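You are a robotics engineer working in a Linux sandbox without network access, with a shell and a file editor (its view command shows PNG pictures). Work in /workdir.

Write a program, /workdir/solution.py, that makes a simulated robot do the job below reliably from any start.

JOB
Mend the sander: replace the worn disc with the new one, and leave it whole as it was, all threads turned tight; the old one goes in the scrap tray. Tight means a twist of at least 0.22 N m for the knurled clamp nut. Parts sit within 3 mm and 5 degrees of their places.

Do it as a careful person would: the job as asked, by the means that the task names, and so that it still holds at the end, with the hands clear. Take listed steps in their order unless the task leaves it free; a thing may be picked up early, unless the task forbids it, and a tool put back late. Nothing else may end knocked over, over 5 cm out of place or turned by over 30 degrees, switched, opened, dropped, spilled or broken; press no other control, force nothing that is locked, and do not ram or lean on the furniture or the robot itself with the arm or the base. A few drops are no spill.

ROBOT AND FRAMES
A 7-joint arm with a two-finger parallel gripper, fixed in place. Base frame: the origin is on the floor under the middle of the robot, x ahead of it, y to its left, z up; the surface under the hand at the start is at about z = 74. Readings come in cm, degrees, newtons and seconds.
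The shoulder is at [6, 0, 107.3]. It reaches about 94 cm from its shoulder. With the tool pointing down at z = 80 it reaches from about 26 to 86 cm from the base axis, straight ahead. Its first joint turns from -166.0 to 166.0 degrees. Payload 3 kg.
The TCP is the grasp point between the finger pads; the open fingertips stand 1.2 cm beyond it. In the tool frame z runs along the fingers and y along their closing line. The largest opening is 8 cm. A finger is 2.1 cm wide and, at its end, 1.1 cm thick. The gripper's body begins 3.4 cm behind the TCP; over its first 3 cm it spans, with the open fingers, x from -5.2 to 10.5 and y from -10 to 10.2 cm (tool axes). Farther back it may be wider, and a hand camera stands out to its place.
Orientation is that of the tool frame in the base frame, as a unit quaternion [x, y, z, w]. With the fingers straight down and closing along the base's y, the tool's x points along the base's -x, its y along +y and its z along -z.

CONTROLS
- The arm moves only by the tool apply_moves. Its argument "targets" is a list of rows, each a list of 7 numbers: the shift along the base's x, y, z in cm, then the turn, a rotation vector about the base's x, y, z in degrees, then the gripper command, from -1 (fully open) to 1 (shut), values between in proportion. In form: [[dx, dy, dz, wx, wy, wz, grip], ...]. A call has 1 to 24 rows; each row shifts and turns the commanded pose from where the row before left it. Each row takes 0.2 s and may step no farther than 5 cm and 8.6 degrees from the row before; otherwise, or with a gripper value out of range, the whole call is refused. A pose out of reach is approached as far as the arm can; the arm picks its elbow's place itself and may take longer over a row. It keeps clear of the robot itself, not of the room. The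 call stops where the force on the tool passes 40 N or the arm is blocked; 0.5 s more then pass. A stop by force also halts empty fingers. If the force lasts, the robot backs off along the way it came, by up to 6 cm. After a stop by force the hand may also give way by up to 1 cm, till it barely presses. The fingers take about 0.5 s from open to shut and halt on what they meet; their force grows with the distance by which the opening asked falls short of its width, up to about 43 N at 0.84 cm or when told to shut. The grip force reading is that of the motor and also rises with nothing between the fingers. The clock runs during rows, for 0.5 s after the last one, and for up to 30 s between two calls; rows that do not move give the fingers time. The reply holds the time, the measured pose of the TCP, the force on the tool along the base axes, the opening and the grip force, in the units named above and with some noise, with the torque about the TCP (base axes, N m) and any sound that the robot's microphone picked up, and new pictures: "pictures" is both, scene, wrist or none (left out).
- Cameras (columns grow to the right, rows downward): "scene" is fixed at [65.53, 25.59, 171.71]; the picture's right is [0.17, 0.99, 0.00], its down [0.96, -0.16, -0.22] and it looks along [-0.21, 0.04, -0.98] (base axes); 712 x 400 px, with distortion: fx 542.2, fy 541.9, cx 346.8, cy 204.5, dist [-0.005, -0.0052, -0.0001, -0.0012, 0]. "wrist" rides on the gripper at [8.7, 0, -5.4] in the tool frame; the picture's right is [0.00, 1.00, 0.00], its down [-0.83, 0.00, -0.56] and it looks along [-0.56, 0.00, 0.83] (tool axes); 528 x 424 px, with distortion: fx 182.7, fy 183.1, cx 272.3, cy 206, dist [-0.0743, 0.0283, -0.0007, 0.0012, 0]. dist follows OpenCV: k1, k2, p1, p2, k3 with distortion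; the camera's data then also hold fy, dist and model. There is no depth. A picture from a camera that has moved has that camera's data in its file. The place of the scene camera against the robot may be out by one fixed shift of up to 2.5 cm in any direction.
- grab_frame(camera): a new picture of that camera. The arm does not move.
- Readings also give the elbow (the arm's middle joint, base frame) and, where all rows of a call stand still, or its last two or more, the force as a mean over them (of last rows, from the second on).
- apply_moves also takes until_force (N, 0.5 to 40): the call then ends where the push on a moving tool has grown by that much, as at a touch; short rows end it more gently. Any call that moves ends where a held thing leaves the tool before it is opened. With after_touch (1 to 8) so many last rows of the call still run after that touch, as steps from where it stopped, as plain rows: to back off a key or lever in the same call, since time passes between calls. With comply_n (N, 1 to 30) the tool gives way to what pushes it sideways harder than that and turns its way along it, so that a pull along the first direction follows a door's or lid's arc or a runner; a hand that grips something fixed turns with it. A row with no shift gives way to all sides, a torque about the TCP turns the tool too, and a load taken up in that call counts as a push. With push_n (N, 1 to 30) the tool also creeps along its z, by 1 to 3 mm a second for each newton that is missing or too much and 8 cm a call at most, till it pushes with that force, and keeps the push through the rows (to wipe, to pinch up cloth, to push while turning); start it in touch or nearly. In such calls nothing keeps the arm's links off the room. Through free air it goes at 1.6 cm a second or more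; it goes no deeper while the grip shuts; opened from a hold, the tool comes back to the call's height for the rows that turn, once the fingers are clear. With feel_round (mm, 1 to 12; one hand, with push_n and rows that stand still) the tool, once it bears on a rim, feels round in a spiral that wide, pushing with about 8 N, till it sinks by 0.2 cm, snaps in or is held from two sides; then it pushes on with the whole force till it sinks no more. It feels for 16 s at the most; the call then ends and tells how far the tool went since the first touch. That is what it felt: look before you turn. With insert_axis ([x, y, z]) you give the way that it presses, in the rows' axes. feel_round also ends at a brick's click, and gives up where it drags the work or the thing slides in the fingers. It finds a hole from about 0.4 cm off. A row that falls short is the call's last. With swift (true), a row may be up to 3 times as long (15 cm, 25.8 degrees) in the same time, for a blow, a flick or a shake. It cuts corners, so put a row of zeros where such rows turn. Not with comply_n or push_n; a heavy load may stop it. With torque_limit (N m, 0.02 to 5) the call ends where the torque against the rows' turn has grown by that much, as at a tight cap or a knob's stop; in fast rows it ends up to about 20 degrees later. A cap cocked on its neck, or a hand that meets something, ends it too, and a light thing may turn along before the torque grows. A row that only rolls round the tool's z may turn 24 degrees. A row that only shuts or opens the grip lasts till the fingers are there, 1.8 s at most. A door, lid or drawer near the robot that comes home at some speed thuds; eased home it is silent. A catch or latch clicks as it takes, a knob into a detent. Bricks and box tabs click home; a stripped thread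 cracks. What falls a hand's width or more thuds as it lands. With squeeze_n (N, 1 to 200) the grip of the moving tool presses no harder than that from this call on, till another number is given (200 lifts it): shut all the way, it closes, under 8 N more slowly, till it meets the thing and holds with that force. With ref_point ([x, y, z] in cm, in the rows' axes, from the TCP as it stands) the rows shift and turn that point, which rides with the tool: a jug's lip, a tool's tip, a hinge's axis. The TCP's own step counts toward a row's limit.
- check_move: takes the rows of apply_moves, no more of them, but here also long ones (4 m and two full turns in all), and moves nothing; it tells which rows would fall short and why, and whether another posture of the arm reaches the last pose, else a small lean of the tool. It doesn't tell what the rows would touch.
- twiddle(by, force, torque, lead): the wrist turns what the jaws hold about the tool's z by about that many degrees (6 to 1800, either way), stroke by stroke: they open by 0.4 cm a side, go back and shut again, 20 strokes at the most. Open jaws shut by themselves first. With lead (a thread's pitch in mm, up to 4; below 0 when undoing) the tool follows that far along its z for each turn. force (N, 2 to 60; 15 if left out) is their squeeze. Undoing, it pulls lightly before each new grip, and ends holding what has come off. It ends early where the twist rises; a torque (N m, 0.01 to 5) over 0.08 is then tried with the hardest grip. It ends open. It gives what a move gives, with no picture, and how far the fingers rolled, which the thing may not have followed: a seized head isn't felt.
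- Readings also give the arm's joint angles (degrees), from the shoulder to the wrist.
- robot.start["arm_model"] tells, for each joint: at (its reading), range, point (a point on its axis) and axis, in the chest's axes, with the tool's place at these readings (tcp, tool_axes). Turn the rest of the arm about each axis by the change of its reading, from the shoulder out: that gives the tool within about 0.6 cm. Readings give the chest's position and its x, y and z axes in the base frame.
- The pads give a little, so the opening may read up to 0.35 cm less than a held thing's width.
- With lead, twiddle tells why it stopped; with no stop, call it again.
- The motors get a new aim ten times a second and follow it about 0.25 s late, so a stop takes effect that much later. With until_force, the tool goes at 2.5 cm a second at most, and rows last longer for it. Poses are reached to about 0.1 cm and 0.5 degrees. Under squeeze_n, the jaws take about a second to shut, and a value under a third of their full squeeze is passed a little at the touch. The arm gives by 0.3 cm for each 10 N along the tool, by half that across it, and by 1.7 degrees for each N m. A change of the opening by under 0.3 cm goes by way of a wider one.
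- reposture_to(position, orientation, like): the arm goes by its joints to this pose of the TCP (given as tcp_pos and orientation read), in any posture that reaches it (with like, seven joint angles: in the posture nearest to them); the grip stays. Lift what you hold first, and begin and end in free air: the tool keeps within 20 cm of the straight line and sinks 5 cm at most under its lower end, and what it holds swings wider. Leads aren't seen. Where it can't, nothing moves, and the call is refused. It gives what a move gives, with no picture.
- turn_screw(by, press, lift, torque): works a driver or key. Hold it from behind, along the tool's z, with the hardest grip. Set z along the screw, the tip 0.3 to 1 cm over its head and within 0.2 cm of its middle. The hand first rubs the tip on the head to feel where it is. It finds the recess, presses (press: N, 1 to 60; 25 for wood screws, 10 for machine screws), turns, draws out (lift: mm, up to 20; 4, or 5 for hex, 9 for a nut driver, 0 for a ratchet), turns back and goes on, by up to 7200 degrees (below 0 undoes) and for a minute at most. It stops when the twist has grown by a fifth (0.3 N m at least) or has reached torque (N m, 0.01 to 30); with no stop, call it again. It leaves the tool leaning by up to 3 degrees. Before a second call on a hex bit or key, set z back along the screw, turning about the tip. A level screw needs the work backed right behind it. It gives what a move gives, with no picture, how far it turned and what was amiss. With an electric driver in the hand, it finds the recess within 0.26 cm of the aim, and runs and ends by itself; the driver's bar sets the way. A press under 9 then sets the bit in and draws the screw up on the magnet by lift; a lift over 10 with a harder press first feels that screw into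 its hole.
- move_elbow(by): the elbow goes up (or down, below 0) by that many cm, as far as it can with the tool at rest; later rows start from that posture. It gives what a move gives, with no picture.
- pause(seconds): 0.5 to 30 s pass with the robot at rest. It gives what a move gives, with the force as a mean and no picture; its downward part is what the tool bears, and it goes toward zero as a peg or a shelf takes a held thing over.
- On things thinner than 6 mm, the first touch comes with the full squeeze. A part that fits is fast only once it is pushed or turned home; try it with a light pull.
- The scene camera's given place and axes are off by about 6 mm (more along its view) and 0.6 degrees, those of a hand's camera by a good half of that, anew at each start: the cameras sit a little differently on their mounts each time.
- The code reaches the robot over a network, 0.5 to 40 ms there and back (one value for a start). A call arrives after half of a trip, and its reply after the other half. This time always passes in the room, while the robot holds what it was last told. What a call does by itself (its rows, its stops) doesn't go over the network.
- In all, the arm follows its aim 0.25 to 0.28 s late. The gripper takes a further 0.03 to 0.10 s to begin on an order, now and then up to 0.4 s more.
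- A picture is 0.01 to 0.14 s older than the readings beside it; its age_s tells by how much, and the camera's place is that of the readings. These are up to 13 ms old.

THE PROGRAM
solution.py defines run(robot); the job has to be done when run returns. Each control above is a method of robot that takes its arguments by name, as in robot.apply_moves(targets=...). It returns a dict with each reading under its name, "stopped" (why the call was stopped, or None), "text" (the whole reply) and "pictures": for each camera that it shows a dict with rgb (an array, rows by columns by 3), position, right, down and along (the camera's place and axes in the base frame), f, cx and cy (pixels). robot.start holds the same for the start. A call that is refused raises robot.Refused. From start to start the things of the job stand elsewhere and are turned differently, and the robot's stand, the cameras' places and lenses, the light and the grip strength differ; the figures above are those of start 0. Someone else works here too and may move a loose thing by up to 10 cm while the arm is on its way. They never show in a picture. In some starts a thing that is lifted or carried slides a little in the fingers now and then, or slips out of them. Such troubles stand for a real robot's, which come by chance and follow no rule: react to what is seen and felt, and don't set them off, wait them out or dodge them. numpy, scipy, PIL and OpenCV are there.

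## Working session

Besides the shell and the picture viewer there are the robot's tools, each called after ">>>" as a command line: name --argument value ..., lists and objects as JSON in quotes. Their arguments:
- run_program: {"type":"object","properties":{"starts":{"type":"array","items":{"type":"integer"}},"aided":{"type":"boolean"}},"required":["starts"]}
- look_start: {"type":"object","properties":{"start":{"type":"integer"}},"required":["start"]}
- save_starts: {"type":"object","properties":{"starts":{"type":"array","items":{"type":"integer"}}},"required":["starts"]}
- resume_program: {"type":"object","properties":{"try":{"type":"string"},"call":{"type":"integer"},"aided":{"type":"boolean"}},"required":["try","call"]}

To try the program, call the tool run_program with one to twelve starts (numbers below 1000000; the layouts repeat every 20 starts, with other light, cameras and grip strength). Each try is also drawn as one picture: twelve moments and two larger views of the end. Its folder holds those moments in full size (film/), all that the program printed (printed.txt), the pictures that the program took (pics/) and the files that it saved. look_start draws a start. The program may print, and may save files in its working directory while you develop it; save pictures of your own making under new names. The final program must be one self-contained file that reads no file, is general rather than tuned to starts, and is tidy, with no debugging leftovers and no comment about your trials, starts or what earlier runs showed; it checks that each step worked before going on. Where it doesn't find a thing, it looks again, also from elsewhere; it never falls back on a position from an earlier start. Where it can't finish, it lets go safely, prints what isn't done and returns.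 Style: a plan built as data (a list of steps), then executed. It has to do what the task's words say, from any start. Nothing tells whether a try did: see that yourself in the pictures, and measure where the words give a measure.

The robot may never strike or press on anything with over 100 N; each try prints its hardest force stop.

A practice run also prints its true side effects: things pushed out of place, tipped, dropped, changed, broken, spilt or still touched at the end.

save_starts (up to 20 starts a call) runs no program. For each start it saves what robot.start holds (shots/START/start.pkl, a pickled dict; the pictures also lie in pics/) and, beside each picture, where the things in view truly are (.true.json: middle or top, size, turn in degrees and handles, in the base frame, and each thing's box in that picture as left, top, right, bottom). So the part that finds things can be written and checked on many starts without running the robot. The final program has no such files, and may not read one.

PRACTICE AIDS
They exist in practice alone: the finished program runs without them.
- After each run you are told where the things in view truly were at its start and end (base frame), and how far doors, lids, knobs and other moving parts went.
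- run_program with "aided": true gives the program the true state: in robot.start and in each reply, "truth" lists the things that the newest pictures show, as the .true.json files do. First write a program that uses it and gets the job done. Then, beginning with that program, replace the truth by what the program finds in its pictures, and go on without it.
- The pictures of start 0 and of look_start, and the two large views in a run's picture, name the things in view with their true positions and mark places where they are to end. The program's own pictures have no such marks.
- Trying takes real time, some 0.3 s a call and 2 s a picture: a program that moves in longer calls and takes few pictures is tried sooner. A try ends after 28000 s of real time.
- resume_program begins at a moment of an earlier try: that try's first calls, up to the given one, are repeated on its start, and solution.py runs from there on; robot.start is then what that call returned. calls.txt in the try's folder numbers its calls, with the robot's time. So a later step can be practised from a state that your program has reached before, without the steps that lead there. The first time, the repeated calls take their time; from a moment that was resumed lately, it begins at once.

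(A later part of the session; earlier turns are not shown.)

```bash
cd /workdir; ls dev dev/src runs | head -120; wc -l dev/src/*.py; cat dev/src/1_head.py dev/src/2_view.py
```

```text
dev:
build.sh
data.py
e1.py
e10.py
e2.py
e3.py
e4.py
e5.py
e6.py
e7.py
e8.py
e9.py
ed.py
geo.py
lg.sh
lib.py
mk.sh
rec.py
sc0.png
sc1.png
sc2.png
sc3.png
sheet.py
src
src_bak_027
src_bak_032
t1.py
t2.py
t3.py
v.png
v2.png
v3.png
vis.py
wrap.py
x1.py
x10.py
x2.py
x3.py
x4.py
x5.py
x6.py
x7.py
x8.py
x9.py

dev/src:
1_head.py
2_view.py
3_parts.py
4_arm.py
5_job.py

runs:
002_start0
003_start0
004_start0
005_start0
006_start0
007_start0
008_start0
009_start0
010_start0
011_start0
012_start1
012_start2
012_start3
012_start4
013_start0
014_start10
014_start11
014_start12
014_start13
014_start14
014_start15
014_start17
014_start5
014_start6
014_start7
014_start8
014_start9
015_start20
015_start21
016_start8
017_start22
017_start23
017_start24
017_start25
018_start3
019_start26
019_start27
019_start28
019_start29
019_start30
019_start31
020_start32
020_start33
020_start34
020_start35
021_start35
022_start33
023_start36
023_start37
023_start38
023_start39
023_start40
023_start41
023_start42
023_start43
023_start44
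023_start45
023_start46
023_start47
024_start42
025_start48
025_start49
025_start50
025_start51
025_start52
025_start53
  135 dev/src/1_head.py
  168 dev/src/2_view.py
  206 dev/src/3_parts.py
  191 dev/src/4_arm.py
  552 dev/src/5_job.py
 1252 total
"""Mend the sander: swap its worn disc for the new one and turn the clamp nut tight.

Lengths are in cm and angles in degrees, in the robot's base frame. The job is the list
PLAN at the end of this file; every step checks its own outcome and raises Setback if it
went wrong, upon which the hand is made safe and the step begins again by looking.
"""
from collections import namedtuple

import cv2
import numpy as np
from scipy.ndimage import gaussian_filter1d
from scipy.optimize import least_squares, minimize
from scipy.spatial.transform import Rotation

# The parts
DISC_RADIUS, DISC_HEIGHT, PLATE_THICKNESS, HUB_RADIUS = 5.0, 2.8, 1.15, 2.2
LABEL_INNER, LABEL_OUTER = 0.92, 2.09
NUT_RADIUS, NUT_HEIGHT, NUT_BORE, LEAD = 1.65, 1.8, 0.57, 0.15
COLLAR_RADIUS, COLLAR_HEIGHT = 1.12, 0.65  # the narrow underside of the nut
NUT_GRIP_ON_SPINDLE = 1.5  # the TCP above the nut's underside
TRAY_WIDTH, TRAY_LENGTH = 15.0, 20.0
BODY_RADIUS, BASE_HALF_WIDTH = 4.4, 7.0
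UPSIDE_DOWN = 140.0  # the tilt beyond which a disc lies on its hub

# Heights, corrected as a whole by a touch on the nut (see Arm.datum)
BENCH = 74.0
BASE_TOP, TRAY_FLOOR, TRAY_RIM = BENCH + 0.8, BENCH + 0.4, BENCH + 6.0
SEAT, SPINDLE_TIP = BENCH + 9.4, BENCH + 13.2
NUT_SEAT = SEAT + DISC_HEIGHT
NUT_TOP = NUT_SEAT + NUT_HEIGHT
TRAVEL = NUT_TOP + 5.0

# The robot
FINGERTIP, WIDEST = 1.2, 8.0
MOST_SLIDE = 1.6  # how far a part can slide down in the fingers and still be held
ARM_LENGTH, WRIST_HEIGHT, WRIST_OFFSET = 71.9, 20.7, 8.8
PITCH_RANGE = (-24.0, 56.0)  # how far the hand can lean with its fingertips at the bench
YAW_RANGE = (-95.0, 185.0)  # about the direction in which the arm reaches out

# Turning a disc over: the TCP's way, as (ahead of the disc's middle, above the bench, the hand's roll)
SCOOPING = ((-3.4, 4.25, 39.0), (-1.4, 4.25, 39.0), (-1.25, 6.6, 53.0))
TIPPING = ((-0.1, 10.1, 28.0), (1.0, 11.1, 0.0), (2.1, 10.5, -22.0))

SNUG, TIGHT = 0.16, 0.29  # N m; tight leaves a margin over the 0.22 that are asked for
ATTEMPTS = 12

UP = np.array([0.0, 0.0, 1.0])
POINTING_DOWN = Rotation.from_quat([0, 1, 0, 0])

Pose = namedtuple("Pose", "foot axis")  # the middle of a part's underside, and its own "up"
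Fixture = namedtuple("Fixture", "centre heading")
Grasp = namedtuple("Grasp", "position attitude opening width misfit")


class Setback(Exception):
    """A step went otherwise than planned."""


class Impasse(Setback):
    """A setback that another attempt is unlikely to overcome."""


# ---------------------------------------------------------------- geometry

def direction(angle):
    angle = np.radians(angle)
    return np.stack([np.cos(angle), np.sin(angle), np.zeros_like(angle)], axis=-1)


def bearing(vector):
    return np.degrees(np.arctan2(vector[..., 1], vector[..., 0]))


def spokes(count):
    return direction(np.arange(count) * 360.0 / count)


def at_height(point, z):
    return np.array([point[0], point[1], z], float)


def apart(a, b):
    """Distance as seen from above."""
    return np.linalg.norm((a - b)[..., :2], axis=-1)


def normalised(vectors):
    return vectors / np.maximum(np.linalg.norm(vectors, axis=-1, keepdims=True), 1e-9)


def dot(a, b):
    return np.sum(a * b, axis=-1)


def tilt(axis):
    return np.degrees(np.arccos(np.clip(axis[..., 2], -1, 1)))


def spokes_round(axes, count):
    """Unit vectors at right angles to each axis: (..., count, 3)."""
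    first = normalised(np.cross(axes, [0.8, 0.6, 0.01]))[..., None, :]
    second = np.cross(axes[..., None, :], first)
    flat = spokes(count)
    return first * flat[:, :1] + second * flat[:, 1:2]


def cylinder(pose, radius, heights, count=24):
    ring = pose.foot + radius * spokes_round(pose.axis, count)
    return np.concatenate([ring + height * pose.axis for height in heights])


def grid(centre, half_width, step):
    offsets = np.arange(-half_width, half_width + step / 2, step)
    x, y = np.meshgrid(offsets, offsets)
    return centre + np.stack([x, y, np.zeros_like(x)], axis=-1)


def rectangle(fixture, width, length, z, per_side=1):
    """Points on the outline of a level rectangle whose width lies along the heading."""
    across, along = direction(fixture.heading) * width / 2, direction(fixture.heading + 90) * length / 2
    corners = at_height(fixture.centre, z) + np.array([across + along, along - across, -across - along, across - along])
    return np.linspace(corners, np.roll(corners, -1, axis=0), per_side, endpoint=False).reshape(-1, 3)


def outside(points, fixture, width, length):
    """How far points lie outside such a rectangle, seen from above (below 0: inside)."""
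    offsets = points - fixture.centre
    return np.maximum(abs(offsets @ direction(fixture.heading)) - width / 2,
                      abs(offsets @ direction(fixture.heading + 90)) - length / 2)


def ramp(values, zero, one):
    return np.clip((values - zero) / (one - zero), 0, 1)


# ---------------------------------------------------------------- pictures

class View:
    """A picture, its colour classes (0 to 1 for each pixel) and the camera that took it."""

    def __init__(self, picture, datum=0.0, mount=np.zeros(6), fingertip=None):
        self.picture, self.datum = picture, datum
        self.remount(mount)
        rgb = picture["rgb"].astype(np.float32)
        if fingertip is not None:
            rgb = rgb[:int(self.project(fingertip)[1]) - 6]
        pixels = rgb[::4, ::4].reshape(-1, 3)
        pixels = pixels[np.argsort(np.ptp(pixels, axis=1) / (pixels.max(axis=1) + 1))[:len(pixels) * 2 // 3]]
        white = np.median(pixels[pixels.sum(axis=1) >= np.median(pixels.sum(axis=1))], axis=0)
        r, g, b = np.moveaxis(rgb / np.maximum(white, 1), 2, 0)
        self.light = (r + g + b) / 3
        redness, yellowness = (r - g) / (self.light + 0.1), (g - b) / (self.light + 0.1)
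        self.red = ramp(redness, 0.4, 0.7) * ramp(yellowness, 0.45, 0.3)
        self.green = ramp(redness, -0.15, -0.4)
        self.yellow = ramp(yellowness, 0.3, 0.5) * ramp(redness, -0.1, 0.1)
        self.dark = ramp(self.light, 0.34, 0.24) * ramp(redness, 0.6, 0.3)
        self.brown = (ramp(cv2.GaussianBlur(yellowness, (0, 0), 1.0), 0.025, 0.06) * ramp(abs(redness), 0.3, 0.2)
                      * ramp(self.light, 0.7, 0.55))
        self.grey = 1 - np.max([self.red, self.green, self.yellow, self.dark, self.brown], axis=0)

    def remount(self, mount):
        """Corrects the camera's stated place by a shift and a turn, both in its own axes."""
        axes = np.array([self.picture[name] for name in ("right", "down", "along")], float)
        self.origin = np.array(self.picture["position"], float) - self.datum * UP + mount[:3] @ axes
        self.axes = Rotation.from_rotvec(mount[3:], degrees=True).as_matrix() @ axes

    def project(self, points):
        lens = self.picture
        local = (points - self.origin) @ self.axes.T
        x, y = (np.clip(local[..., i] / np.maximum(local[..., 2], 1e-3), -2.5, 2.5) for i in (0, 1))
        k1, k2, p1, p2, k3 = lens.get("dist", np.zeros(5))
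        rr = x * x + y * y
        radial = 1 + rr * (k1 + rr * (k2 + rr * k3))
        u = x * radial + 2 * p1 * x * y + p2 * (rr + 2 * x * x)
        v = y * radial + 2 * p2 * x * y + p1 * (rr + 2 * y * y)
        return np.stack([lens["f"] * u + lens["cx"], lens.get("fy", lens["f"]) * v + lens["cy"]], axis=-1)

    def scale(self, point):
        """Pixels to the cm at a point."""
        return self.picture["f"] / np.linalg.norm(point - self.origin)

    def sample(self, image, points, beyond=0.0):
        pixels = self.project(points).astype(np.float32).reshape(-1, points.shape[-2], 2)
        values = cv2.remap(image, pixels, None, cv2.INTER_LINEAR, borderValue=(beyond,) * 4)
        return values.reshape(points.shape[:-1] + image.shape[2:])

    def shows(self, points):
        return self.sample(np.ones_like(self.light), points)

    def silhouette(self, points):
        """The pixels that the convex hull of some points covers."""
        mask = np.zeros_like(self.light)
        hull = cv2.convexHull(np.round(np.clip(self.project(points), -2000, 2000) * 16).astype(np.int32))
        return cv2.fillConvexPoly(mask, hull, 1.0, shift=4)


def match_rings(view, pattern, centre, half_width):
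    """Where level rings of colour, each (colour, radius, height), are best seen: (score, place)."""
    places = grid(at_height(centre, 0), half_width, 0.5)
    score = np.ones(places.shape[:2])
    for colour, radius, height in pattern:
        score *= np.mean([view.sample(getattr(view, colour), places + radius * spoke + height * UP)
                          for spoke in spokes(12)], axis=0)
    best = np.unravel_index(score.argmax(), score.shape)
    peak = (score >= 0.7 * score[best]) & (apart(places, places[best]) < 1.5)
    return score[best], places[peak].mean(axis=0)


SANDER_PATTERN = (("grey", 1.1, NUT_TOP), ("dark", 3.0, SEAT + PLATE_THICKNESS), ("brown", 4.4, SEAT + PLATE_THICKNESS))
MENDED_PATTERN = (("grey", 1.1, NUT_TOP), ("green", 1.85, NUT_SEAT), ("dark", 4.4, SEAT + PLATE_THICKNESS))
NEW_DISC_PATTERN = (("green", 1.5, BENCH + DISC_HEIGHT), ("dark", 4.0, BENCH + PLATE_THICKNESS), ("grey", 6.2, BENCH))


def sander_heading(views, axis):
    """The direction of the brass air inlet; the yellow lock knob is a quarter turn clockwise of it."""
    headings = np.arange(0.0, 360.0, 2.0)
    inlets = at_height(axis, BENCH + 4.5) + 7.0 * direction(headings)
    knobs = at_height(axis, BENCH + 8.0) + 5.4 * direction(headings - 90)
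    seen = sum(view.sample(cv2.GaussianBlur(view.yellow, (0, 0), 0.4 * view.scale(inlets[0])), places)
               for view in views for places in (inlets, knobs))
    return headings[seen.argmax()]


def fit_tray(views, near):
    """Fits a box to the largest red patch within sight of a place; None if there is none in good view."""
    places = grid(at_height(near, TRAY_RIM - 1), 45, 0.5)
    red = max((view.sample(view.red, places) > 0.5 for view in views), key=np.sum)
    count, labels, stats, _ = cv2.connectedComponentsWithStats(red.astype(np.uint8))
    if count < 2:
        return None
    patch = places[labels == 1 + stats[1:, cv2.CC_STAT_AREA].argmax()]
    middle, _, turn = cv2.minAreaRect(patch[:, :2].astype(np.float32))

    def outlines(x):
        tray = Fixture(at_height(x, BENCH), x[2])
        corners = np.r_[rectangle(tray, TRAY_WIDTH, TRAY_LENGTH, TRAY_RIM),
                        rectangle(tray, TRAY_WIDTH - 1, TRAY_LENGTH - 1, BENCH)]
        return [view.silhouette(corners) for view in views]

    def misfit(x):
        return -sum(np.sum(mask * (view.red - view.grey)) for view, mask in zip(views, outlines(x)))

    guesses = [np.array([*middle, turn + quarter]) for quarter in (0, 90)]
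    best = min((minimize(misfit, guess, method="Nelder-Mead", options=dict(
        initial_simplex=guess + np.diag([2, 2, 6], 1)[:, 1:], xatol=0.1, fatol=np.inf)) for guess in guesses),
        key=lambda result: result.fun)
    tray = Fixture(at_height(best.x, BENCH), best.x[2])
    in_sight = max(view.shows(rectangle(tray, TRAY_WIDTH, TRAY_LENGTH, TRAY_RIM, 8)).mean() for view in views)
    return tray if in_sight > 0.55 and -best.fun > 0.5 * sum(mask.sum() for mask in outlines(best.x)) else None


def edge_rays(view, centre, circle, window):
    """Rays, in the camera's axes, to the edge of a level circle, sought within a window of its radius.

    A circle is (image, radius, height, the sign of the step outwards, whether only its far side shows).
    """
    image, radius, height, sign, far_side_only = circle
    centre, outwards = at_height(centre, height), spokes(48)
    if far_side_only:
        outwards = outwards[outwards @ (view.origin - centre) < radius]
    step = 0.25 / view.scale(centre)
    reach = min(window, 0.6 * radius) + 8 * step
    radii = radius + np.arange(-reach, reach, step)
    profiles = view.sample(getattr(view, image), centre + outwards[:, None] * radii[:, None], np.nan)
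    slopes = np.nan_to_num(sign * gaussian_filter1d(profiles, 3, axis=1, order=1, mode="nearest"))[:, 7:-7]
    peak = slopes.argmax(axis=1)
    inner = np.clip(peak, 1, slopes.shape[1] - 2)
    before, top, after = (slopes[np.arange(len(peak)), inner + i] for i in (-1, 0, 1))
    found = radii[7:-7][inner] + step * 0.5 * (before - after) / np.minimum(before - 2 * top + after, -1e-9)
    rays = (centre + outwards * found[:, None] - view.origin) @ view.axes.T
    return rays[(peak == inner) & (top > 0.003)]


def fit_circles(views, centre, circles, calibrate=False):
    """The common centre of level circles; with calibrate, also the hand camera's true mount."""
    x = nominal = np.r_[centre[:2], [circle[1] for circle in circles], np.zeros(6 * calibrate)]
    stiffness = np.r_[0, 0, np.ones(len(circles)), np.full(6 * calibrate, 1.5)]

    def residuals(x, edges):
        if calibrate:
            for view in views:
                view.remount(x[-6:])
        errors = [stiffness * (x - nominal)]
        for view, index, rays in edges:
            middle, rays = at_height(x, circles[index][2]), rays @ view.axes
            hits = view.origin + rays * (middle[2] - view.origin[2]) / rays[:, 2:]
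            errors.append((apart(hits, middle) - x[2 + index]) * view.scale(middle))
        return np.concatenate(errors)

    for window in (0.8, 0.4, 0.25, 0.15):
        edges = [(view, index, edge_rays(view, x, circle, window))
                 for view in views for index, circle in enumerate(circles)]
        if sum(len(rays) for _, _, rays in edges) < 16 * len(views):
            raise Setback("the outline is not clear enough to be measured")
        x = least_squares(residuals, x, args=(edges,), loss="soft_l1", f_scale=0.4).x
        residuals(x, edges)
    return at_height(x, centre[2]), x[2 + len(circles):]


SANDER_CIRCLES = (("light", DISC_RADIUS, SEAT + PLATE_THICKNESS, 1, True),
                  ("light", NUT_RADIUS, NUT_TOP, -1, True), ("light", NUT_BORE, NUT_TOP, 1, False))
```

```bash
cd /workdir; cat dev/src/3_parts.py
```

```text
# ---------------------------------------------------------------- loose parts, lying any way up

def outline(view, middles, axes, radius, half_height, count=20):
    """Points on the outlines of many cylinders as a view sees them, and the way out of each."""
    sight = normalised(middles - view.origin)[:, None]
    radial, axes = spokes_round(axes, count), axes[:, None]
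    outwards = normalised(np.cross(np.cross(axes, radial), sight))
    outwards *= np.sign(dot(outwards, radial))[..., None]
    return middles[:, None] + radius * radial + half_height * axes * np.sign(dot(outwards, axes))[..., None], outwards


def facing(view, middles, axes):
    return dot(axes, normalised(view.origin - middles))


class Part:
    """A round part of the job. Subclasses say how well pictures bear out a pose of it."""

    def __init__(self):
        self.pose = None      # where it is known to lie
        self.last_seen = None
        self.fallen = False

    def place(self, pose):
        self.pose, self.last_seen = pose, pose.foot + self.middle * pose.axis

    def score(self, views, evidence, middles, axes):
        """The mean fit over those views that have the place in their picture."""
        fits = np.array([self.fit(view, found, middles, axes) for view, found in zip(views, evidence)])
        shown = np.array([view.shows(middles) for view in views])
        return (fits * shown).sum(axis=0) / np.maximum(shown.sum(axis=0), min(len(views), 1.5))

    def search(self, views, others, near, half_width):
        """The likeliest pose near a place, in any attitude: (score, pose)."""
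        evidence = [self.evidence(view, others) for view in views]
        places = np.array([grid(at_height(near, z), half_width, 0.5) for z in np.arange(BENCH + 1, NUT_TOP + 2)])
        hints = sum(view.sample(self.hint(view, found, view.scale(at_height(near, BENCH + 2))), places)
                    for view, found in zip(views, evidence))
        results = []
        for _ in range(self.guesses):
            guess = places[np.unravel_index(hints.argmax(), hints.shape)]
            hints[np.linalg.norm((places - guess) * [1, 1, 0.4], axis=-1) < 0.6 * self.radius + 0.5] = -np.inf
            results.append(self.refine(views, evidence, guess))
        return max(results, key=lambda result: result[0])

    def refine(self, views, evidence, guess):
        """Breeds poses round a guess, keeping the best of each ever narrower generation."""
        random = np.random.default_rng(0)
        middles = np.tile(guess, (40, 1))
        axes = np.r_[np.tile(UP, (8, 1)), normalised(random.normal(size=(32, 3)))]
        for spread in np.geomspace(0.3, 0.012, 14):
            middles = np.r_[middles, np.repeat(middles, 12, axis=0)
                            + random.normal(size=(480, 3)) * spread * self.radius * [1, 1, 1.5]]
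            axes = np.r_[axes, normalised(np.repeat(axes, 12, axis=0) + random.normal(size=(480, 3)) * spread * 1.2)
                         * random.choice([1, 1, 1, -1], size=(480, 1))]
            lowest = BENCH - 0.2 + self.radius * np.hypot(axes[:, 0], axes[:, 1]) + self.middle * abs(axes[:, 2])
            middles[:, 2] = np.maximum(middles[:, 2], lowest)
            scores = self.score(views, evidence, middles, axes)
            best = np.argsort(-scores)[:40]
            middles, axes = middles[best], axes[best]
        return scores.max(), Pose(middles[0] - self.middle * axes[0], axes[0])

    def at_rest(self, pose):
        """A pose close to one in which the part rests on the bench is taken to be that one."""
        middle = pose.foot + self.middle * pose.axis
        for angle, height in ((0, self.middle), (90, self.radius), (180, self.height - self.middle)):
            if abs(tilt(pose.axis) - angle) < self.tilt_error and abs(middle[2] - BENCH - height) < 0.4:
                axis = np.cos(np.radians(angle)) * UP + np.sin(np.radians(angle)) * direction(bearing(pose.axis))
                return Pose(at_height(middle, BENCH + height) - self.middle * axis, axis)
        return pose

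    def confirm(self, view, others):
        """The pose, shifted a little to where one picture shows it best; None if it is not there."""
        middles = grid(self.pose.foot + self.middle * self.pose.axis, 1.2, 0.1).reshape(-1, 3)
        scores = self.score([view], [self.evidence(view, others)], middles, np.tile(self.pose.axis, (len(middles), 1)))
        if scores.max() < self.glimpse_score:
            return None
        return Pose(middles[scores >= scores.max() - 0.02].mean(axis=0) - self.middle * self.pose.axis, self.pose.axis)


class Disc(Part):
    radius, height, middle = DISC_RADIUS, DISC_HEIGHT, PLATE_THICKNESS / 2
    grip_height, grip_width, opening = 2.75, 2 * HUB_RADIUS, 7.0
    guesses, glimpse_score, least_score, tilt_error = 3, 0.38, 0.45, 5

    def __init__(self, name, label_colour, rim_colour):
        super().__init__()
        self.name, self.label_colour, self.rim_colour = name, label_colour, rim_colour

    @staticmethod
    def surface(pose):
        return np.r_[cylinder(pose, DISC_RADIUS, (0, PLATE_THICKNESS)),
                     cylinder(pose, 3.6, (PLATE_THICKNESS,), 16), cylinder(pose, HUB_RADIUS, (DISC_HEIGHT,), 12)]

    def grasp(self, attitude, closing, backwards):
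        """By the hub or, if the disc stands on edge, by the rim; None if neither suits the attitude."""
        foot, axis = self.pose
        skew = np.degrees(np.arcsin(min(abs(closing @ axis), 1)))
        if skew < 9 and backwards @ axis > 0.9:
            misfit = skew + 0.5 * np.degrees(np.arccos(min(backwards @ axis, 1)))
            return Grasp(foot + self.grip_height * axis, attitude, self.opening, self.grip_width, misfit)
        if skew > 62:
            rim = foot + self.middle * axis + 4.0 * normalised(backwards - (backwards @ axis) * axis)
            return Grasp(rim, attitude, 4.0, PLATE_THICKNESS, 90 - skew)
        return None

    def circles(self):
        top = self.pose.foot[2] + DISC_HEIGHT
        return (self.label_colour, LABEL_OUTER, top, -1, False), (self.label_colour, LABEL_INNER, top, 1, False)

    def evidence(self, view, others):
        """For each pixel, whether it shows the disc and whether the label: 1 yes, -1 no, 0 can't tell."""
        colour = getattr(view, self.label_colour)
        taken = np.max([view.silhouette(points) for points in others], axis=0)
        body = np.maximum(colour, view.dark * (1 - taken)) - view.grey - 0.6 * view.red
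        return cv2.GaussianBlur(body, (0, 0), 1.0), cv2.GaussianBlur(2 * colour - 1, (0, 0), 1.0)

    def hint(self, view, evidence, scale):
        body, label = np.maximum(evidence[0], 0), np.maximum(evidence[1], 0)
        return sum(cv2.GaussianBlur(image, (0, 0), 2 * scale) - cv2.GaussianBlur(image, (0, 0), 6 * scale)
                   for image in (body, label))

    def fit(self, view, evidence, middles, axes):
        body, label = evidence
        points, outwards = outline(view, middles, axes, DISC_RADIUS, self.middle)
        edge = (view.sample(body, points - 0.35 * outwards) - view.sample(body, points + 0.35 * outwards)).mean(axis=1) / 2
        ring = spokes_round(axes, 10)
        plate = view.sample(body, middles[:, None] + 3.6 * ring).mean(axis=1)
        hub_top = (middles + (DISC_HEIGHT - self.middle) * axes)[:, None] + 1.6 * ring
        hub = np.where(facing(view, middles, axes) > 0.15, view.sample(label, hub_top).mean(axis=1),
                       0.7 * view.sample(body, hub_top).mean(axis=1))
        rim = view.sample(getattr(view, self.rim_colour), points - 0.6 * outwards).mean(axis=1)
        return (0.5 * edge + 0.25 * plate + 0.25 * hub) * (0.4 + 0.6 * ramp(rim, 0.1, 0.6))


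class Nut(Part):
    name = "clamp nut"
    radius, height, middle = NUT_RADIUS, NUT_HEIGHT, NUT_HEIGHT / 2
    grip_height, grip_width, opening = 1.6, 2 * NUT_RADIUS, 5.6
    guesses, glimpse_score, least_score, tilt_error = 10, 0.43, 0.54, 18

    @staticmethod
    def surface(pose):
        return np.r_[cylinder(pose, COLLAR_RADIUS, (0,), 8), cylinder(pose, NUT_RADIUS, (COLLAR_HEIGHT, NUT_HEIGHT), 12)]

    def grasp(self, attitude, closing, backwards):
        """Across the knurl; best from the side that lets the hand turn the nut farthest towards upright."""
        foot, axis = self.pose
        skew = np.degrees(np.arcsin(min(abs(closing @ axis), 1)))
        if skew > 13:
            return None
        knurl = foot + (COLLAR_HEIGHT + NUT_HEIGHT) / 2 * axis
        tips = FINGERTIP * backwards[2] + 1.05 * np.hypot(*backwards[:2]) + 3.0 * abs(closing[2])
        z = max(foot[2] + self.grip_height * (axis[2] > 0.9), knurl[2] + 0.35, self.surface(self.pose)[:, 2].min() + tips + 0.25)
        laid = righted(attitude.rotation().inv().apply(axis), attitude.yaw)
        left_over = tilt((laid.rotation() * attitude.rotation().inv()).apply(axis))
        return Grasp(at_height(knurl, z), attitude, self.opening, self.grip_width,
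                     0.5 * skew + 20 * (z - knurl[2]) + 1.5 * max(left_over, 25))

    def circles(self):
        return (("light", NUT_BORE, self.pose.foot[2] + NUT_HEIGHT, 1, False),)

    def evidence(self, view, others):
        """The direction of the edge at each pixel, as a doubled angle, and the brightness."""
        shade = np.log(cv2.GaussianBlur(view.light, (0, 0), 0.9) + 0.05)
        down, right = np.gradient(shade)
        strength = right ** 2 + down ** 2 + 0.015 ** 2
        return np.dstack([right ** 2 - down ** 2, 2 * right * down]) / strength[..., None], shade

    def hint(self, view, evidence, scale):
        down, right = np.mgrid[-2.2 * scale:2.2 * scale, -2.2 * scale:2.2 * scale]
        distance = np.hypot(right, down) + 1e-6
        weight = ramp(distance, 2.2 * scale, 1.7 * scale) / (distance + 0.5 * scale) / distance ** 2 / scale
        roundness = (cv2.filter2D(evidence[0][..., 0], -1, weight * (right ** 2 - down ** 2))
                     + cv2.filter2D(evidence[0][..., 1], -1, weight * 2 * right * down))
        return roundness * cv2.GaussianBlur(view.grey, (0, 0), scale)

    @staticmethod
    def edge_fit(view, directions, points):
        """How well the picture's edges run along closed curves of points."""
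        pixels = view.project(points)
        right, down = np.moveaxis(normalised(np.roll(pixels, 1, axis=1) - np.roll(pixels, -1, axis=1)), -1, 0)
        seen = view.sample(directions, points)
        return seen[..., 0] * (down ** 2 - right ** 2) - seen[..., 1] * 2 * right * down

    def fit(self, view, evidence, middles, axes):
        directions, shade = evidence
        turned, ring = facing(view, middles, axes), spokes_round(axes, 16)
        top_shows = (turned > 0)[:, None, None]
        top, shoulder, foot = ((middles + (height - self.middle) * axes)[:, None] for height in (NUT_HEIGHT, COLLAR_HEIGHT, 0))
        near_side = ramp(dot(ring, normalised(view.origin - middles)[:, None]), 0.0, 0.2)
        front = self.edge_fit(view, directions, np.where(top_shows, top, shoulder) + NUT_RADIUS * ring).mean(axis=1)
        back = (self.edge_fit(view, directions, np.where(top_shows, shoulder, top) + NUT_RADIUS * ring) * near_side).mean(axis=1)
        face, few = np.where(top_shows, top, foot), ring[:, ::2]
        bore = self.edge_fit(view, directions, face + NUT_BORE * few).mean(axis=1)
        inner, outer = (view.sample(shade, face + radius * few) for radius in (0.9, 1.3))
        contrast = inner.min(axis=1) - view.sample(shade, face)[:, 0]
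        hole = ramp(abs(turned), 0.1, 0.4) * (0.2 * bore + 0.15 * ramp(contrast, 0.0, 0.2))
        stepped = ramp(abs(inner - outer).mean(axis=1), 0.02, 0.1)
        collar = self.edge_fit(view, directions, foot + COLLAR_RADIUS * ring)
        way_up = np.where(turned > 0, 0.6 * (1 - stepped), collar.mean(axis=1) * stepped)
        profile = 2 * (collar * near_side).mean(axis=1) * ramp(turned, 0.6, 0.4) * (turned > 0)
        grey = view.sample(view.grey, top + 1.1 * few).mean(axis=1)
        return (0.35 * front + 0.25 * back + hole + 0.25 * np.maximum(way_up, profile)) * (0.3 + 0.7 * grey)
```

```bash
cd /workdir; cat dev/src/4_arm.py
```

```text
# ---------------------------------------------------------------- the arm

class Attitude(namedtuple("Attitude", "yaw pitch roll")):
    """The hand's attitude. Yaw is the way its back faces, away from its camera; pitch and roll lean it."""

    def rotation(self):
        return (Rotation.from_euler("z", self.yaw, degrees=True)
                * Rotation.from_rotvec([self.roll, self.pitch, 0], degrees=True) * POINTING_DOWN)

    def backwards(self):
        """The direction from the fingertips to the wrist."""
        return self.rotation().apply(-UP)


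def upright(yaw):
    return Attitude(yaw, 0.0, 0.0)


def righted(axis, yaw):
    """The attitude in which to lay down a held part, whose axis is given in the tool's frame.

    The hand leans if the part is held on edge or upside down, so that it falls over towards upright.
    """
    x, y, z = POINTING_DOWN.apply(axis)
    if z > 0.85:
        return upright(yaw)
    if abs(y) > 0.6:
        return Attitude(yaw, 0.0, 22.0 * np.sign(y))
    return Attitude(yaw, np.clip(-np.degrees(np.arctan2(x, z)), *PITCH_RANGE), 0.0)


def body_depth(axes):
    """How far the hand's body reaches below the TCP, given the tool's axes."""
    return -min(axes[2] @ (x, y, -3.4) for x in (-5.2, 10.5) for y in (-10.2, 10.2))


def box_distance(local, x, y, z):
    """The least distance of points in the tool's frame from a box, mirrored in y (below 0: inside it)."""
    gaps = np.stack([np.maximum(low - values, values - high) for values, (low, high)
                     in zip((local[..., 0], abs(local[..., 1]), local[..., 2]), (x, y, z))], axis=-1)
    return (np.linalg.norm(np.maximum(gaps, 0), axis=-1) + np.minimum(gaps.max(axis=-1), 0)).min(axis=-1)


def clearance(position, axes, opening, obstacles):
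    """The room that the hand's body and its fingers have from some points and from the bench."""
    local = (obstacles - position) @ axes
    half = opening / 2
    body = min(box_distance(local, (-5.2, 10.5), (-10.2, 10.2), (-25, -3.0)), 3 * (position[2] - body_depth(axes) - BENCH) + 2)
    tips = np.array([[x, y, FINGERTIP] for x in (-1.05, 1.05) for y in (-half - 1.1, half + 1.1)])
    fingers = min(box_distance(local, (-1.05, 1.05), (-half, half + 1.3), (-0.6, FINGERTIP)),
                  box_distance(local, (-1.2, 1.2), (-half, half + 2.4), (-3.4, -0.6)), position[2] + (tips @ axes[2]).min() - BENCH)
    return body, fingers


class Arm:
    """Moves the hand in straight lines and keeps watch over what it holds."""

    def __init__(self, robot):
        self.robot, self.reading = robot, robot.start
        self.shoulder = np.array(robot.start["chest position"]) + [6.0, 0.0, 0.0]
        self.datum = 0.0          # how much higher the work stands than the heights above say
        self.mount = np.zeros(6)  # the correction of the hand camera's place
        self.grip = -1.0
        self.held_width = None

    @property
    def position(self):
        return np.array(self.reading["tcp_pos"], float) - self.datum * UP

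    @property
    def rotation(self):
        return Rotation.from_quat(self.reading["orientation"])

    @property
    def attitude(self):
        turn = self.rotation * POINTING_DOWN.inv()
        yaw = 2 * np.degrees(np.arctan2(*turn.as_quat()[2:]))
        roll, pitch, _ = (Rotation.from_euler("z", -yaw, degrees=True) * turn).as_rotvec(degrees=True)
        by_wrist = self.outward(self.position) - self.reading["joint angles"][6]
        return Attitude(yaw + 360 * round((by_wrist - yaw) / 360), pitch, roll)

    def outward(self, point):
        return bearing(point - self.shoulder)

    def yaws(self, point, step):
        return self.outward(point) + np.arange(YAW_RANGE[0], YAW_RANGE[1] + 1, step)

    def slack(self, position, backwards=UP):
        """How much the arm has to spare at a pose: in length, and between its wrist and the bench."""
        flange = position + WRIST_HEIGHT * backwards
        to_shoulder = self.shoulder - flange
        wrist = flange + WRIST_OFFSET * normalised(to_shoulder - (to_shoulder @ backwards) * backwards)
        return min(ARM_LENGTH - np.linalg.norm(wrist - self.shoulder), wrist[2] - BENCH - 10)

    def reaches(self, position, backwards=UP):
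        """Whether a pose is in easy reach. A hand that leaned far towards a near shoulder would flip the wrist."""
        lean = -np.degrees(np.arcsin(backwards @ direction(self.outward(position))))
        return self.slack(position, backwards) > 2 and lean < max(0.75 * (apart(position, self.shoulder) - 36), 1)

    def within_reach(self, position):
        """A position drawn in or out as far as the upright hand needs it."""
        outward = direction(self.outward(position))
        position = position + outward * max(0.0, 27.0 - apart(position, self.shoulder))
        while self.slack(position) < 3:
            position = position - outward
        return position

    def send(self, rows, **options):
        """Runs rows of shifts and turns; tells whether they were stopped."""
        targets = [[*map(float, row), self.grip] for row in rows]
        for first in range(0, len(targets), 24):
            self.reading = self.robot.apply_moves(targets=targets[first:first + 24], **options)
            if self.held_width and (self.reading["grip_width"] < 0.5 * self.held_width
                                    or "held thing" in (self.reading["stopped"] or "")):
                self.held_width = None
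                raise Setback("it slipped out of the fingers")
            if self.reading["stopped"]:
                return True
        return False

    def rows_to(self, position, attitude, step):
        start, shift = np.array(self.attitude), position - self.position
        change = np.array(attitude) - start
        count = int(max(np.linalg.norm(shift) / step, (abs(change[0]) + np.hypot(*change[1:])) / 8.0)) + 1
        rotations = [Attitude(*(start + change * i / count)).rotation() for i in range(count + 1)]
        return [[*shift / count, *(after * before.inv()).as_rotvec(degrees=True)]
                for before, after in zip(rotations, rotations[1:])]

    def move(self, position, attitude=None, step=4.0, **options):
        """Goes to a pose through free air."""
        attitude = attitude or self.attitude
        for _ in range(2):
            if self.send(self.rows_to(position, attitude, step) + [np.zeros(6)], **options):
                raise Setback("the hand met something on its way")
            if np.linalg.norm(self.position - position) < 0.8 and abs(self.attitude.yaw - attitude.yaw) < 3:
                return
        raise Setback("the arm fell short of its aim")

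    def unwind(self):
        """Brings the arm back to its usual posture, high above the bench, if the wrist has flipped."""
        if abs(self.reading["joint angles"][4]) > 100:
            self.send([[0, 0, 2, 0, 0, 0]] * 5)
            outward = float(self.outward(self.position))
            self.reading = self.robot.reposture_to(
                position=at_height(self.shoulder + 45 * direction(outward), TRAVEL + 19).tolist(),
                orientation=upright(outward + 45).rotation().as_quat().tolist(), like=[outward, -20, 0, 135, 0, 65, -45])

    def settle(self, position, attitude, tolerance=0.04):
        """Takes out the last millimetres of error."""
        for _ in range(5):
            if np.all(abs(self.position - position) <= (tolerance, tolerance, 2 * tolerance)):
                break
            self.send(self.rows_to(position, attitude, 1.0) + [np.zeros(6)] * 2)

    def feel(self, shift, force, step=0.15):
        """Shifts the hand gently until it meets that force; tells whether it did."""
        count = int(np.linalg.norm(shift) / step) + 1
        return self.send([[*shift / count, 0, 0, 0]] * count + [np.zeros(6)], until_force=force)

    def screw(self, angle, step, **options):
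        """Turns about the vertical, anticlockwise from above, following the thread's lead."""
        count = int(np.ceil(abs(angle) / step))
        return self.send([[0, 0, LEAD * angle / 360 / count, 0, 0, angle / count]] * count + [np.zeros(6)], **options)

    def twist(self):
        """The torque about the vertical with the hand at rest, as a mean of several readings."""
        readings = []
        for _ in range(4):
            self.send([np.zeros(6)])
            readings.append(self.reading["ft_torque"][2])
        return np.mean(readings)

    def open(self, width=WIDEST):
        self.held_width, self.grip = None, 1 - 2 * width / WIDEST
        self.send([np.zeros(6)] * 3)

    def shut(self, width):
        """Grips a thing of about that width."""
        self.grip = 1.0
        halted = all(self.send([np.zeros(6)] * 3) for _ in range(3))
        if halted or abs(self.reading["grip_width"] + 0.1 - width) > 0.45:
            raise Setback("the fingers did not close on it squarely")
        self.held_width = self.reading["grip_width"]

    def view(self, camera="wrist"):
        picture = self.robot.grab_frame(camera=camera)["pictures"][camera]
        if camera == "scene":
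            return View(picture, self.datum)
        return View(picture, self.datum, self.mount, self.position + self.rotation.apply([1.05, 0, FINGERTIP]))
```

```bash
cd /workdir; sed -n 1,290p dev/src/5_job.py
```

```text
# ---------------------------------------------------------------- the job

Load = namedtuple("Load", "part pose square")  # the pose is in the tool's frame


class Job:
    def __init__(self, robot):
        self.arm = Arm(robot)
        self.survey = self.sander = self.tray = self.bare_bench = self.bench_outline = self.load = None
        self.random = np.random.default_rng(0)  # to vary a choice from one attempt to the next
        self.nut = Nut()
        self.worn = Disc("worn disc", label_colour="brown", rim_colour="brown")
        self.new = Disc("new disc", label_colour="green", rim_colour="dark")

    # ------------------------------------------------------------ what stands where

    def on_axis(self, z):
        return at_height(self.sander.centre, z)

    def sander_shapes(self):
        """The sander's dark parts, each as points of a convex body."""
        foot, heading = self.on_axis(BENCH), self.sander.heading
        return [cylinder(Pose(foot, UP), BODY_RADIUS, np.arange(1.0, 8.1)),
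                cylinder(Pose(foot, UP), 2.6, (SEAT - BENCH,), 12),
                cylinder(Pose(foot + 4.5 * UP, direction(heading)), 1.0, np.arange(3.5, 7.6), 6),
                cylinder(Pose(foot + 8.0 * UP, direction(heading - 90)), 0.8, np.arange(3.0, 6.1), 6)]

    def others(self, part):
        return self.sander_shapes() + [other.surface(other.pose) for other in (self.nut, self.worn, self.new)
                                       if other is not part and other.pose]

    def obstacles(self, part):
        side = 2 * BASE_HALF_WIDTH
        return np.concatenate(self.others(part) + [
            np.linspace(self.on_axis(SEAT), self.on_axis(SPINDLE_TIP), 5), rectangle(self.sander, side, side, BASE_TOP, 12),
            *(rectangle(self.tray, TRAY_WIDTH, TRAY_LENGTH, z, 16) for z in np.arange(TRAY_RIM, BENCH, -1.5))])

    def inland(self, point):
        """How far a point lies inside the edges of the bench."""
        return cv2.pointPolygonTest(self.bench_outline, (float(point[0]), float(point[1])), True)

    def on_spindle(self, pose):
        return apart(pose.foot, self.sander.centre) < 0.5 and tilt(pose.axis) < 12

    def in_tray(self, part):
        points = part.surface(part.pose)
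        return outside(points, self.tray, TRAY_WIDTH, TRAY_LENGTH).max() < 0.8 and points[:, 2].max() < TRAY_RIM + 0.5

    # ------------------------------------------------------------ looking

    def rise(self, z=TRAVEL):
        """Draws the hand back along its fingers, gently at first, and then up to a height."""
        arm = self.arm
        attitude, way = arm.attitude, z - arm.position[2]
        if way < 0.5:
            return
        goal = arm.position + min(way, 8.0) * attitude.backwards()
        if all(arm.feel(min(z - arm.position[2], 3.0) * attitude.backwards(), force=15, step=0.4) for _ in range(4)):
            raise Setback("the hand is caught on something")
        if tilt(attitude.backwards()) > 5:
            arm.move(goal, attitude, step=2.5)
        arm.move(at_height(goal, z), attitude, step=2.5)

    def look_round(self, place):
        """Four pictures of a place from all sides, each at 30 degrees from the vertical."""
        arm = self.arm
        self.rise()
        short = np.tan(np.radians(30)) * (TRAVEL + 5.4 - np.clip(place[2], BENCH + 3, NUT_TOP)) - 8.7
        yaws = arm.outward(place) + np.array([-90, 0, 90, 180])
        views = []
        for yaw in sorted(yaws, reverse=bool(arm.attitude.yaw > yaws.mean())):
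            arm.move(arm.within_reach(at_height(place, TRAVEL) - short * direction(yaw)), upright(yaw))
            views.append(arm.view())
        return views

    def overview(self, place):
        self.rise()
        outward = self.arm.outward(place)
        self.arm.move(self.arm.within_reach(at_height(place, TRAVEL + 11) - 6 * direction(outward)), upright(outward))
        return self.arm.view()

    def locate(self, part):
        """Looks for a part where it was last seen, then all over the bench round the sander."""
        rings = [self.on_axis(BENCH) + radius * direction(self.sander.heading + np.arange(0, 360, 60)) for radius in (18, 38)]
        places = [place for ring in rings for place in sorted(ring, key=lambda point: apart(point, part.last_seen))
                  if self.inland(place) > -3]
        for place in [part.last_seen, self.on_axis(NUT_TOP), *places]:
            for _ in range(2):
                views = self.look_round(place)
                score, pose = part.search(views, self.others(part), place, 18)
                middle = pose.foot + part.middle * pose.axis
                score *= self.inland(middle) > -6
                if score < part.glimpse_score or np.linalg.norm(middle - place) < 6:
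                    break
                place = middle
            if score >= part.least_score:
                self.tray = fit_tray(views, self.tray.centre) or self.tray
                return part.place(Pose(self.on_axis(pose.foot[2]), UP) if self.on_spindle(pose) else part.at_rest(pose))
        raise Impasse(f"the {part.name} is not to be seen")

    def look_again(self, part):
        view = self.arm.view()
        pose = part.confirm(view, self.others(part))
        if pose is None:
            part.pose = None
            raise Setback(f"the {part.name} is not where it was")
        if not self.on_spindle(part.pose):
            part.place(pose)
        return view

    # ------------------------------------------------------------ picking up and laying down

    def best_grasp(self, part):
        """Of the ways to grip a part as it lies, the one with room to spare and the least lean."""
        foot, axis = part.pose
        obstacles = self.obstacles(part)
        obstacles = obstacles[np.linalg.norm(np.cross(obstacles - foot, axis), axis=1) > 1.0]
        leans = [(pitch, roll) for pitch in np.arange(PITCH_RANGE[0], 49, 8) for roll in np.arange(-24, 25, 8)]
        best, best_merit = None, -np.inf
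        for attitude in (Attitude(yaw, *lean) for yaw in self.arm.yaws(foot, 10) for lean in leans):
            axes = attitude.rotation().as_matrix()
            backwards = -axes[:, 2]
            grasp = part.grasp(attitude, axes[:, 1], backwards)
            if grasp is None or not all(self.arm.reaches(grasp.position + way * backwards, backwards) for way in (0, 14)):
                continue
            body, fingers = clearance(grasp.position, axes, grasp.opening, obstacles)
            merit = (min(body, 2.5) + 3 * min(fingers, 0.25) - grasp.misfit / 8 - np.sqrt(tilt(backwards)) / 2.5
                     - abs(attitude.yaw - self.arm.outward(foot) - np.mean(YAW_RANGE)) / 300)
            if body > 0.2 and fingers > -0.2 and merit > best_merit:
                best, best_merit = grasp, merit
        if best is None:
            part.pose = None
            raise Impasse(f"the {part.name} lies so that the hand cannot grip it")
        return best

    def turning_path(self, disc):
        """The poses by which to turn a disc over, from the side with the most room."""
        arm, obstacles, centre = self.arm, self.obstacles(disc), at_height(disc.pose.foot, BENCH)
        nearer = centre - direction(arm.outward(centre)) * max(apart(centre, arm.shoulder) - 70, 0)
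        best, best_merit = None, -np.inf
        for yaw, side in ((yaw, side) for yaw in arm.yaws(centre, 10) for side in (-1, 1)):
            ahead = direction(yaw + side * 90)
            path = [(place + way * ahead + height * UP, Attitude(yaw, 0.0, side * roll))
                    for place, stage in ((centre, SCOOPING), (nearer, TIPPING)) for way, height, roll in stage]
            hand = min(min(clearance(point + 0.3 * UP, way.rotation().as_matrix(), WIDEST, obstacles)) for point, way in path)
            room = min(apart(obstacles, place + 3 * ahead).min() for place in (centre, nearer)) - DISC_RADIUS
            reach = min(arm.slack(point, way.backwards()) for point, way in path)
            merit = min(room, 2) + min(reach, 8) / 4 + min(self.inland(centre + 8 * ahead), 8) / 4 + self.random.random()
            if hand > 0.3 and merit > best_merit and all(arm.reaches(point, way.backwards()) for point, way in path):
                best, best_merit = path, merit
        disc.pose = None
        if best is None:
            raise Impasse(f"there is no room to turn the {disc.name} over")
        return best

    def turn_over(self, disc):
        """Rights a disc that lies on its hub: one finger lifts its rim up to the other, and the hand rolls it over."""
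        arm, path = self.arm, self.turning_path(disc)
        beside, attitude = path[0]
        self.rise()
        arm.grip = -1.0
        arm.move(at_height(beside, TRAVEL), attitude)
        arm.move(beside + 3.5 * UP, attitude, step=2.5)
        arm.feel(-4.1 * UP, force=3)
        error = (arm.position[2] + 0.1 - beside[2]) * UP
        if error[2] > 0.5:
            raise Setback(f"the fingers met something beside the {disc.name}")
        for index, (point, attitude) in enumerate(path):
            if index == len(SCOOPING):
                arm.shut(PLATE_THICKNESS)
            if arm.send(arm.rows_to(point + error, attitude, 0.5) + [np.zeros(6)], until_force=8):
                raise Setback(f"the {disc.name} does not give way")
        arm.open()

    def pick_up(self, part):
        """Grips a part, looking twice more on the way to it in case it has been moved."""
        arm = self.arm
        if part.pose is None:
            self.locate(part)
        if part is not self.nut and tilt(part.pose.axis) > UPSIDE_DOWN:
            self.turn_over(part)
            self.locate(part)
        if part is self.nut and self.on_spindle(part.pose):
            return self.unscrew()
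        grasp = self.best_grasp(part)
        offset, backwards = grasp.position - part.pose.foot, grasp.attitude.backwards()
        self.rise()
        arm.grip = 1 - 2 * grasp.opening / WIDEST
        above = grasp.position + min(10.0, max(TRAVEL - grasp.position[2], 7.0)) * backwards
        arm.move(at_height(above, max(above[2], TRAVEL)), grasp.attitude)
        views = [self.look_again(part)]
        arm.move(part.pose.foot + offset + 6.0 * backwards, grasp.attitude, step=3.0)
        views.append(self.look_again(part))
        level = tilt(part.pose.axis) == 0
        if level and not self.on_spindle(part.pose):
            part.place(Pose(fit_circles(views, part.pose.foot, part.circles())[0], UP))
        pose, part.pose = part.pose, None
        goal = pose.foot + offset
        arm.move(goal + 4.0 * backwards, grasp.attitude)
        if not arm.feel(goal + 0.2 * backwards - arm.position, force=4, step=0.4):
            arm.settle(goal, grasp.attitude)
        elif np.linalg.norm(goal - arm.position) < 1.2:
            arm.feel(0.25 * backwards, force=8)
            level = False
        else:
            raise Setback(f"the fingers met something above the {part.name}")
        arm.shut(grasp.width)
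        self.take_load(part, pose, square=level and tilt(backwards) < 1)

    def take_load(self, part, pose, square):
        in_tool = self.arm.rotation.inv().apply([pose.foot - self.arm.position, pose.axis])
        self.load, part.pose = Load(part, Pose(*in_tool), square), None

    def carried(self, attitude):
        """For the held part at an attitude: its middle from the TCP, and how far it hangs below the TCP."""
        part, pose = self.load.part, Pose(*attitude.rotation().apply(self.load.pose))
        return pose.foot + part.middle * pose.axis, -part.surface(pose)[:, 2].min()

    def carry_to(self, place, attitude):
        """Lifts the held part clear of the spindle and brings its middle over a place."""
        hang = max(max(self.carried(way)[1], body_depth(way.rotation().as_matrix())) for way in (attitude, self.arm.attitude))
        z = SPINDLE_TIP + 2.0 + hang
        self.rise(z)
        self.arm.move(at_height(place - self.carried(attitude)[0], z), attitude, step=2.5)

    def lay_down(self, place, yaw, floor, rim):
        """Lowers the held part until it touches the floor or the hand is down at the rim, and lets go."""
        arm, (part, pose, _) = self.arm, self.load
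        attitude = righted(pose.axis, yaw)
        middle, hang = self.carried(attitude)
        hand_limit = rim + body_depth(attitude.rotation().as_matrix())
        self.carry_to(place, attitude)
        arm.move(at_height(place - middle, max(max(floor + 3.5, rim + 0.5) + hang, hand_limit + 1)), attitude, step=2.5)
        lowest = max(floor + hang - 0.8, hand_limit)
        touched = arm.feel((lowest - arm.position[2]) * UP, force=3)
        if arm.position[2] > max(floor + hang, hand_limit) + MOST_SLIDE or not (touched or lowest == hand_limit):
            self.bare_bench = [spot for spot in self.bare_bench if apart(spot[0], place) > 9]
            raise Setback(f"the place for the {part.name} is not free")
        part.place(Pose(at_height(arm.position + middle, floor), UP))
        if attitude != upright(yaw):
            part.pose = None
        self.load = None
        arm.open(part.opening)
        self.rise()

    def map_bare_bench(self, views):
        """Notes, for places round the sander, how far the bench is bare and unbroken about them."""
        places = grid(self.on_axis(BENCH), 40, 0.5)
        slopes = [np.hypot(*np.gradient(np.log(view.sample(view.light, places, np.nan) + 0.05))) for view in views]
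        bare = np.sum([slope < 0.03 for slope in slopes], axis=0) > np.sum([slope >= 0.03 for slope in slopes], axis=0)
        room = cv2.distanceTransform(bare.astype(np.uint8), cv2.DIST_L2, 5) * 0.5
        labels = cv2.connectedComponents((room > 1.5).astype(np.uint8))[1]
        room[~np.isin(labels, labels[outside(places, self.sander, 2 * BASE_HALF_WIDTH, 2 * BASE_HALF_WIDTH) < 4])] = 0
        self.bench_outline = cv2.convexHull(places[room > 1.5][:, :2].astype(np.float32))
        self.bare_bench = list(zip(places[::4, ::4].reshape(-1, 3), room[::4, ::4].ravel()))

    def free_spot(self):
        """A bare patch for the held part, in easy reach, far from the edges and with room for the hand: (place, yaw)."""
        arm, (part, pose, _) = self.arm, self.load
        obstacles = self.obstacles(part)
        leaning = righted(pose.axis, 0) != upright(0)
        best, best_merit = None, -np.inf
        for place, room in self.bare_bench:
            distance = apart(place, self.sander.centre)
            room = min(room, apart(obstacles, place).min()) - part.radius
            if room < 1.0 or distance > 30 or arm.slack(place + 2 * UP) < 3 or apart(place, arm.shoulder) < 32:
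                continue
            margin = min(self.inland(place), arm.slack(place + 2 * UP) + 12, 25)
            for yaw in arm.yaws(place, 20):
                attitude = righted(pose.axis, yaw)
                position = place + self.carried(attitude)[1] * UP
                ways = [attitude, Attitude(yaw, PITCH_RANGE[0], 0.0)] if leaning else [attitude]
                body = min(clearance(position + UP, way.rotation().as_matrix(), WIDEST, obstacles)[0] for way in ways)
                merit = min(room, 7) + min(body, 3) + (margin - distance) / 2.5 - abs(yaw - arm.attitude.yaw) / 200
                if body > 1.5 and merit > best_merit and all(arm.reaches(position + back * way.backwards(), way.backwards())
                                                             for way in ways for back in (0, 10)):
                    best, best_merit = (place, yaw), merit
        if best is None:
            raise Setback("there is no free spot on the bench")
        return best

    def yaw_at_tray(self):
        lowest = self.arm.outward(self.tray.centre) - 45
        return lowest + (self.tray.heading + 90 - lowest) % 180

    def put_away(self):
        """Lays the held part down: the worn disc in the tray, any other on the bench."""
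        if self.load.part is not self.worn:
            return self.lay_down(*self.free_spot(), floor=BENCH, rim=BENCH)
        self.carry_to(self.tray.centre, righted(self.load.pose.axis, self.yaw_at_tray()))
```

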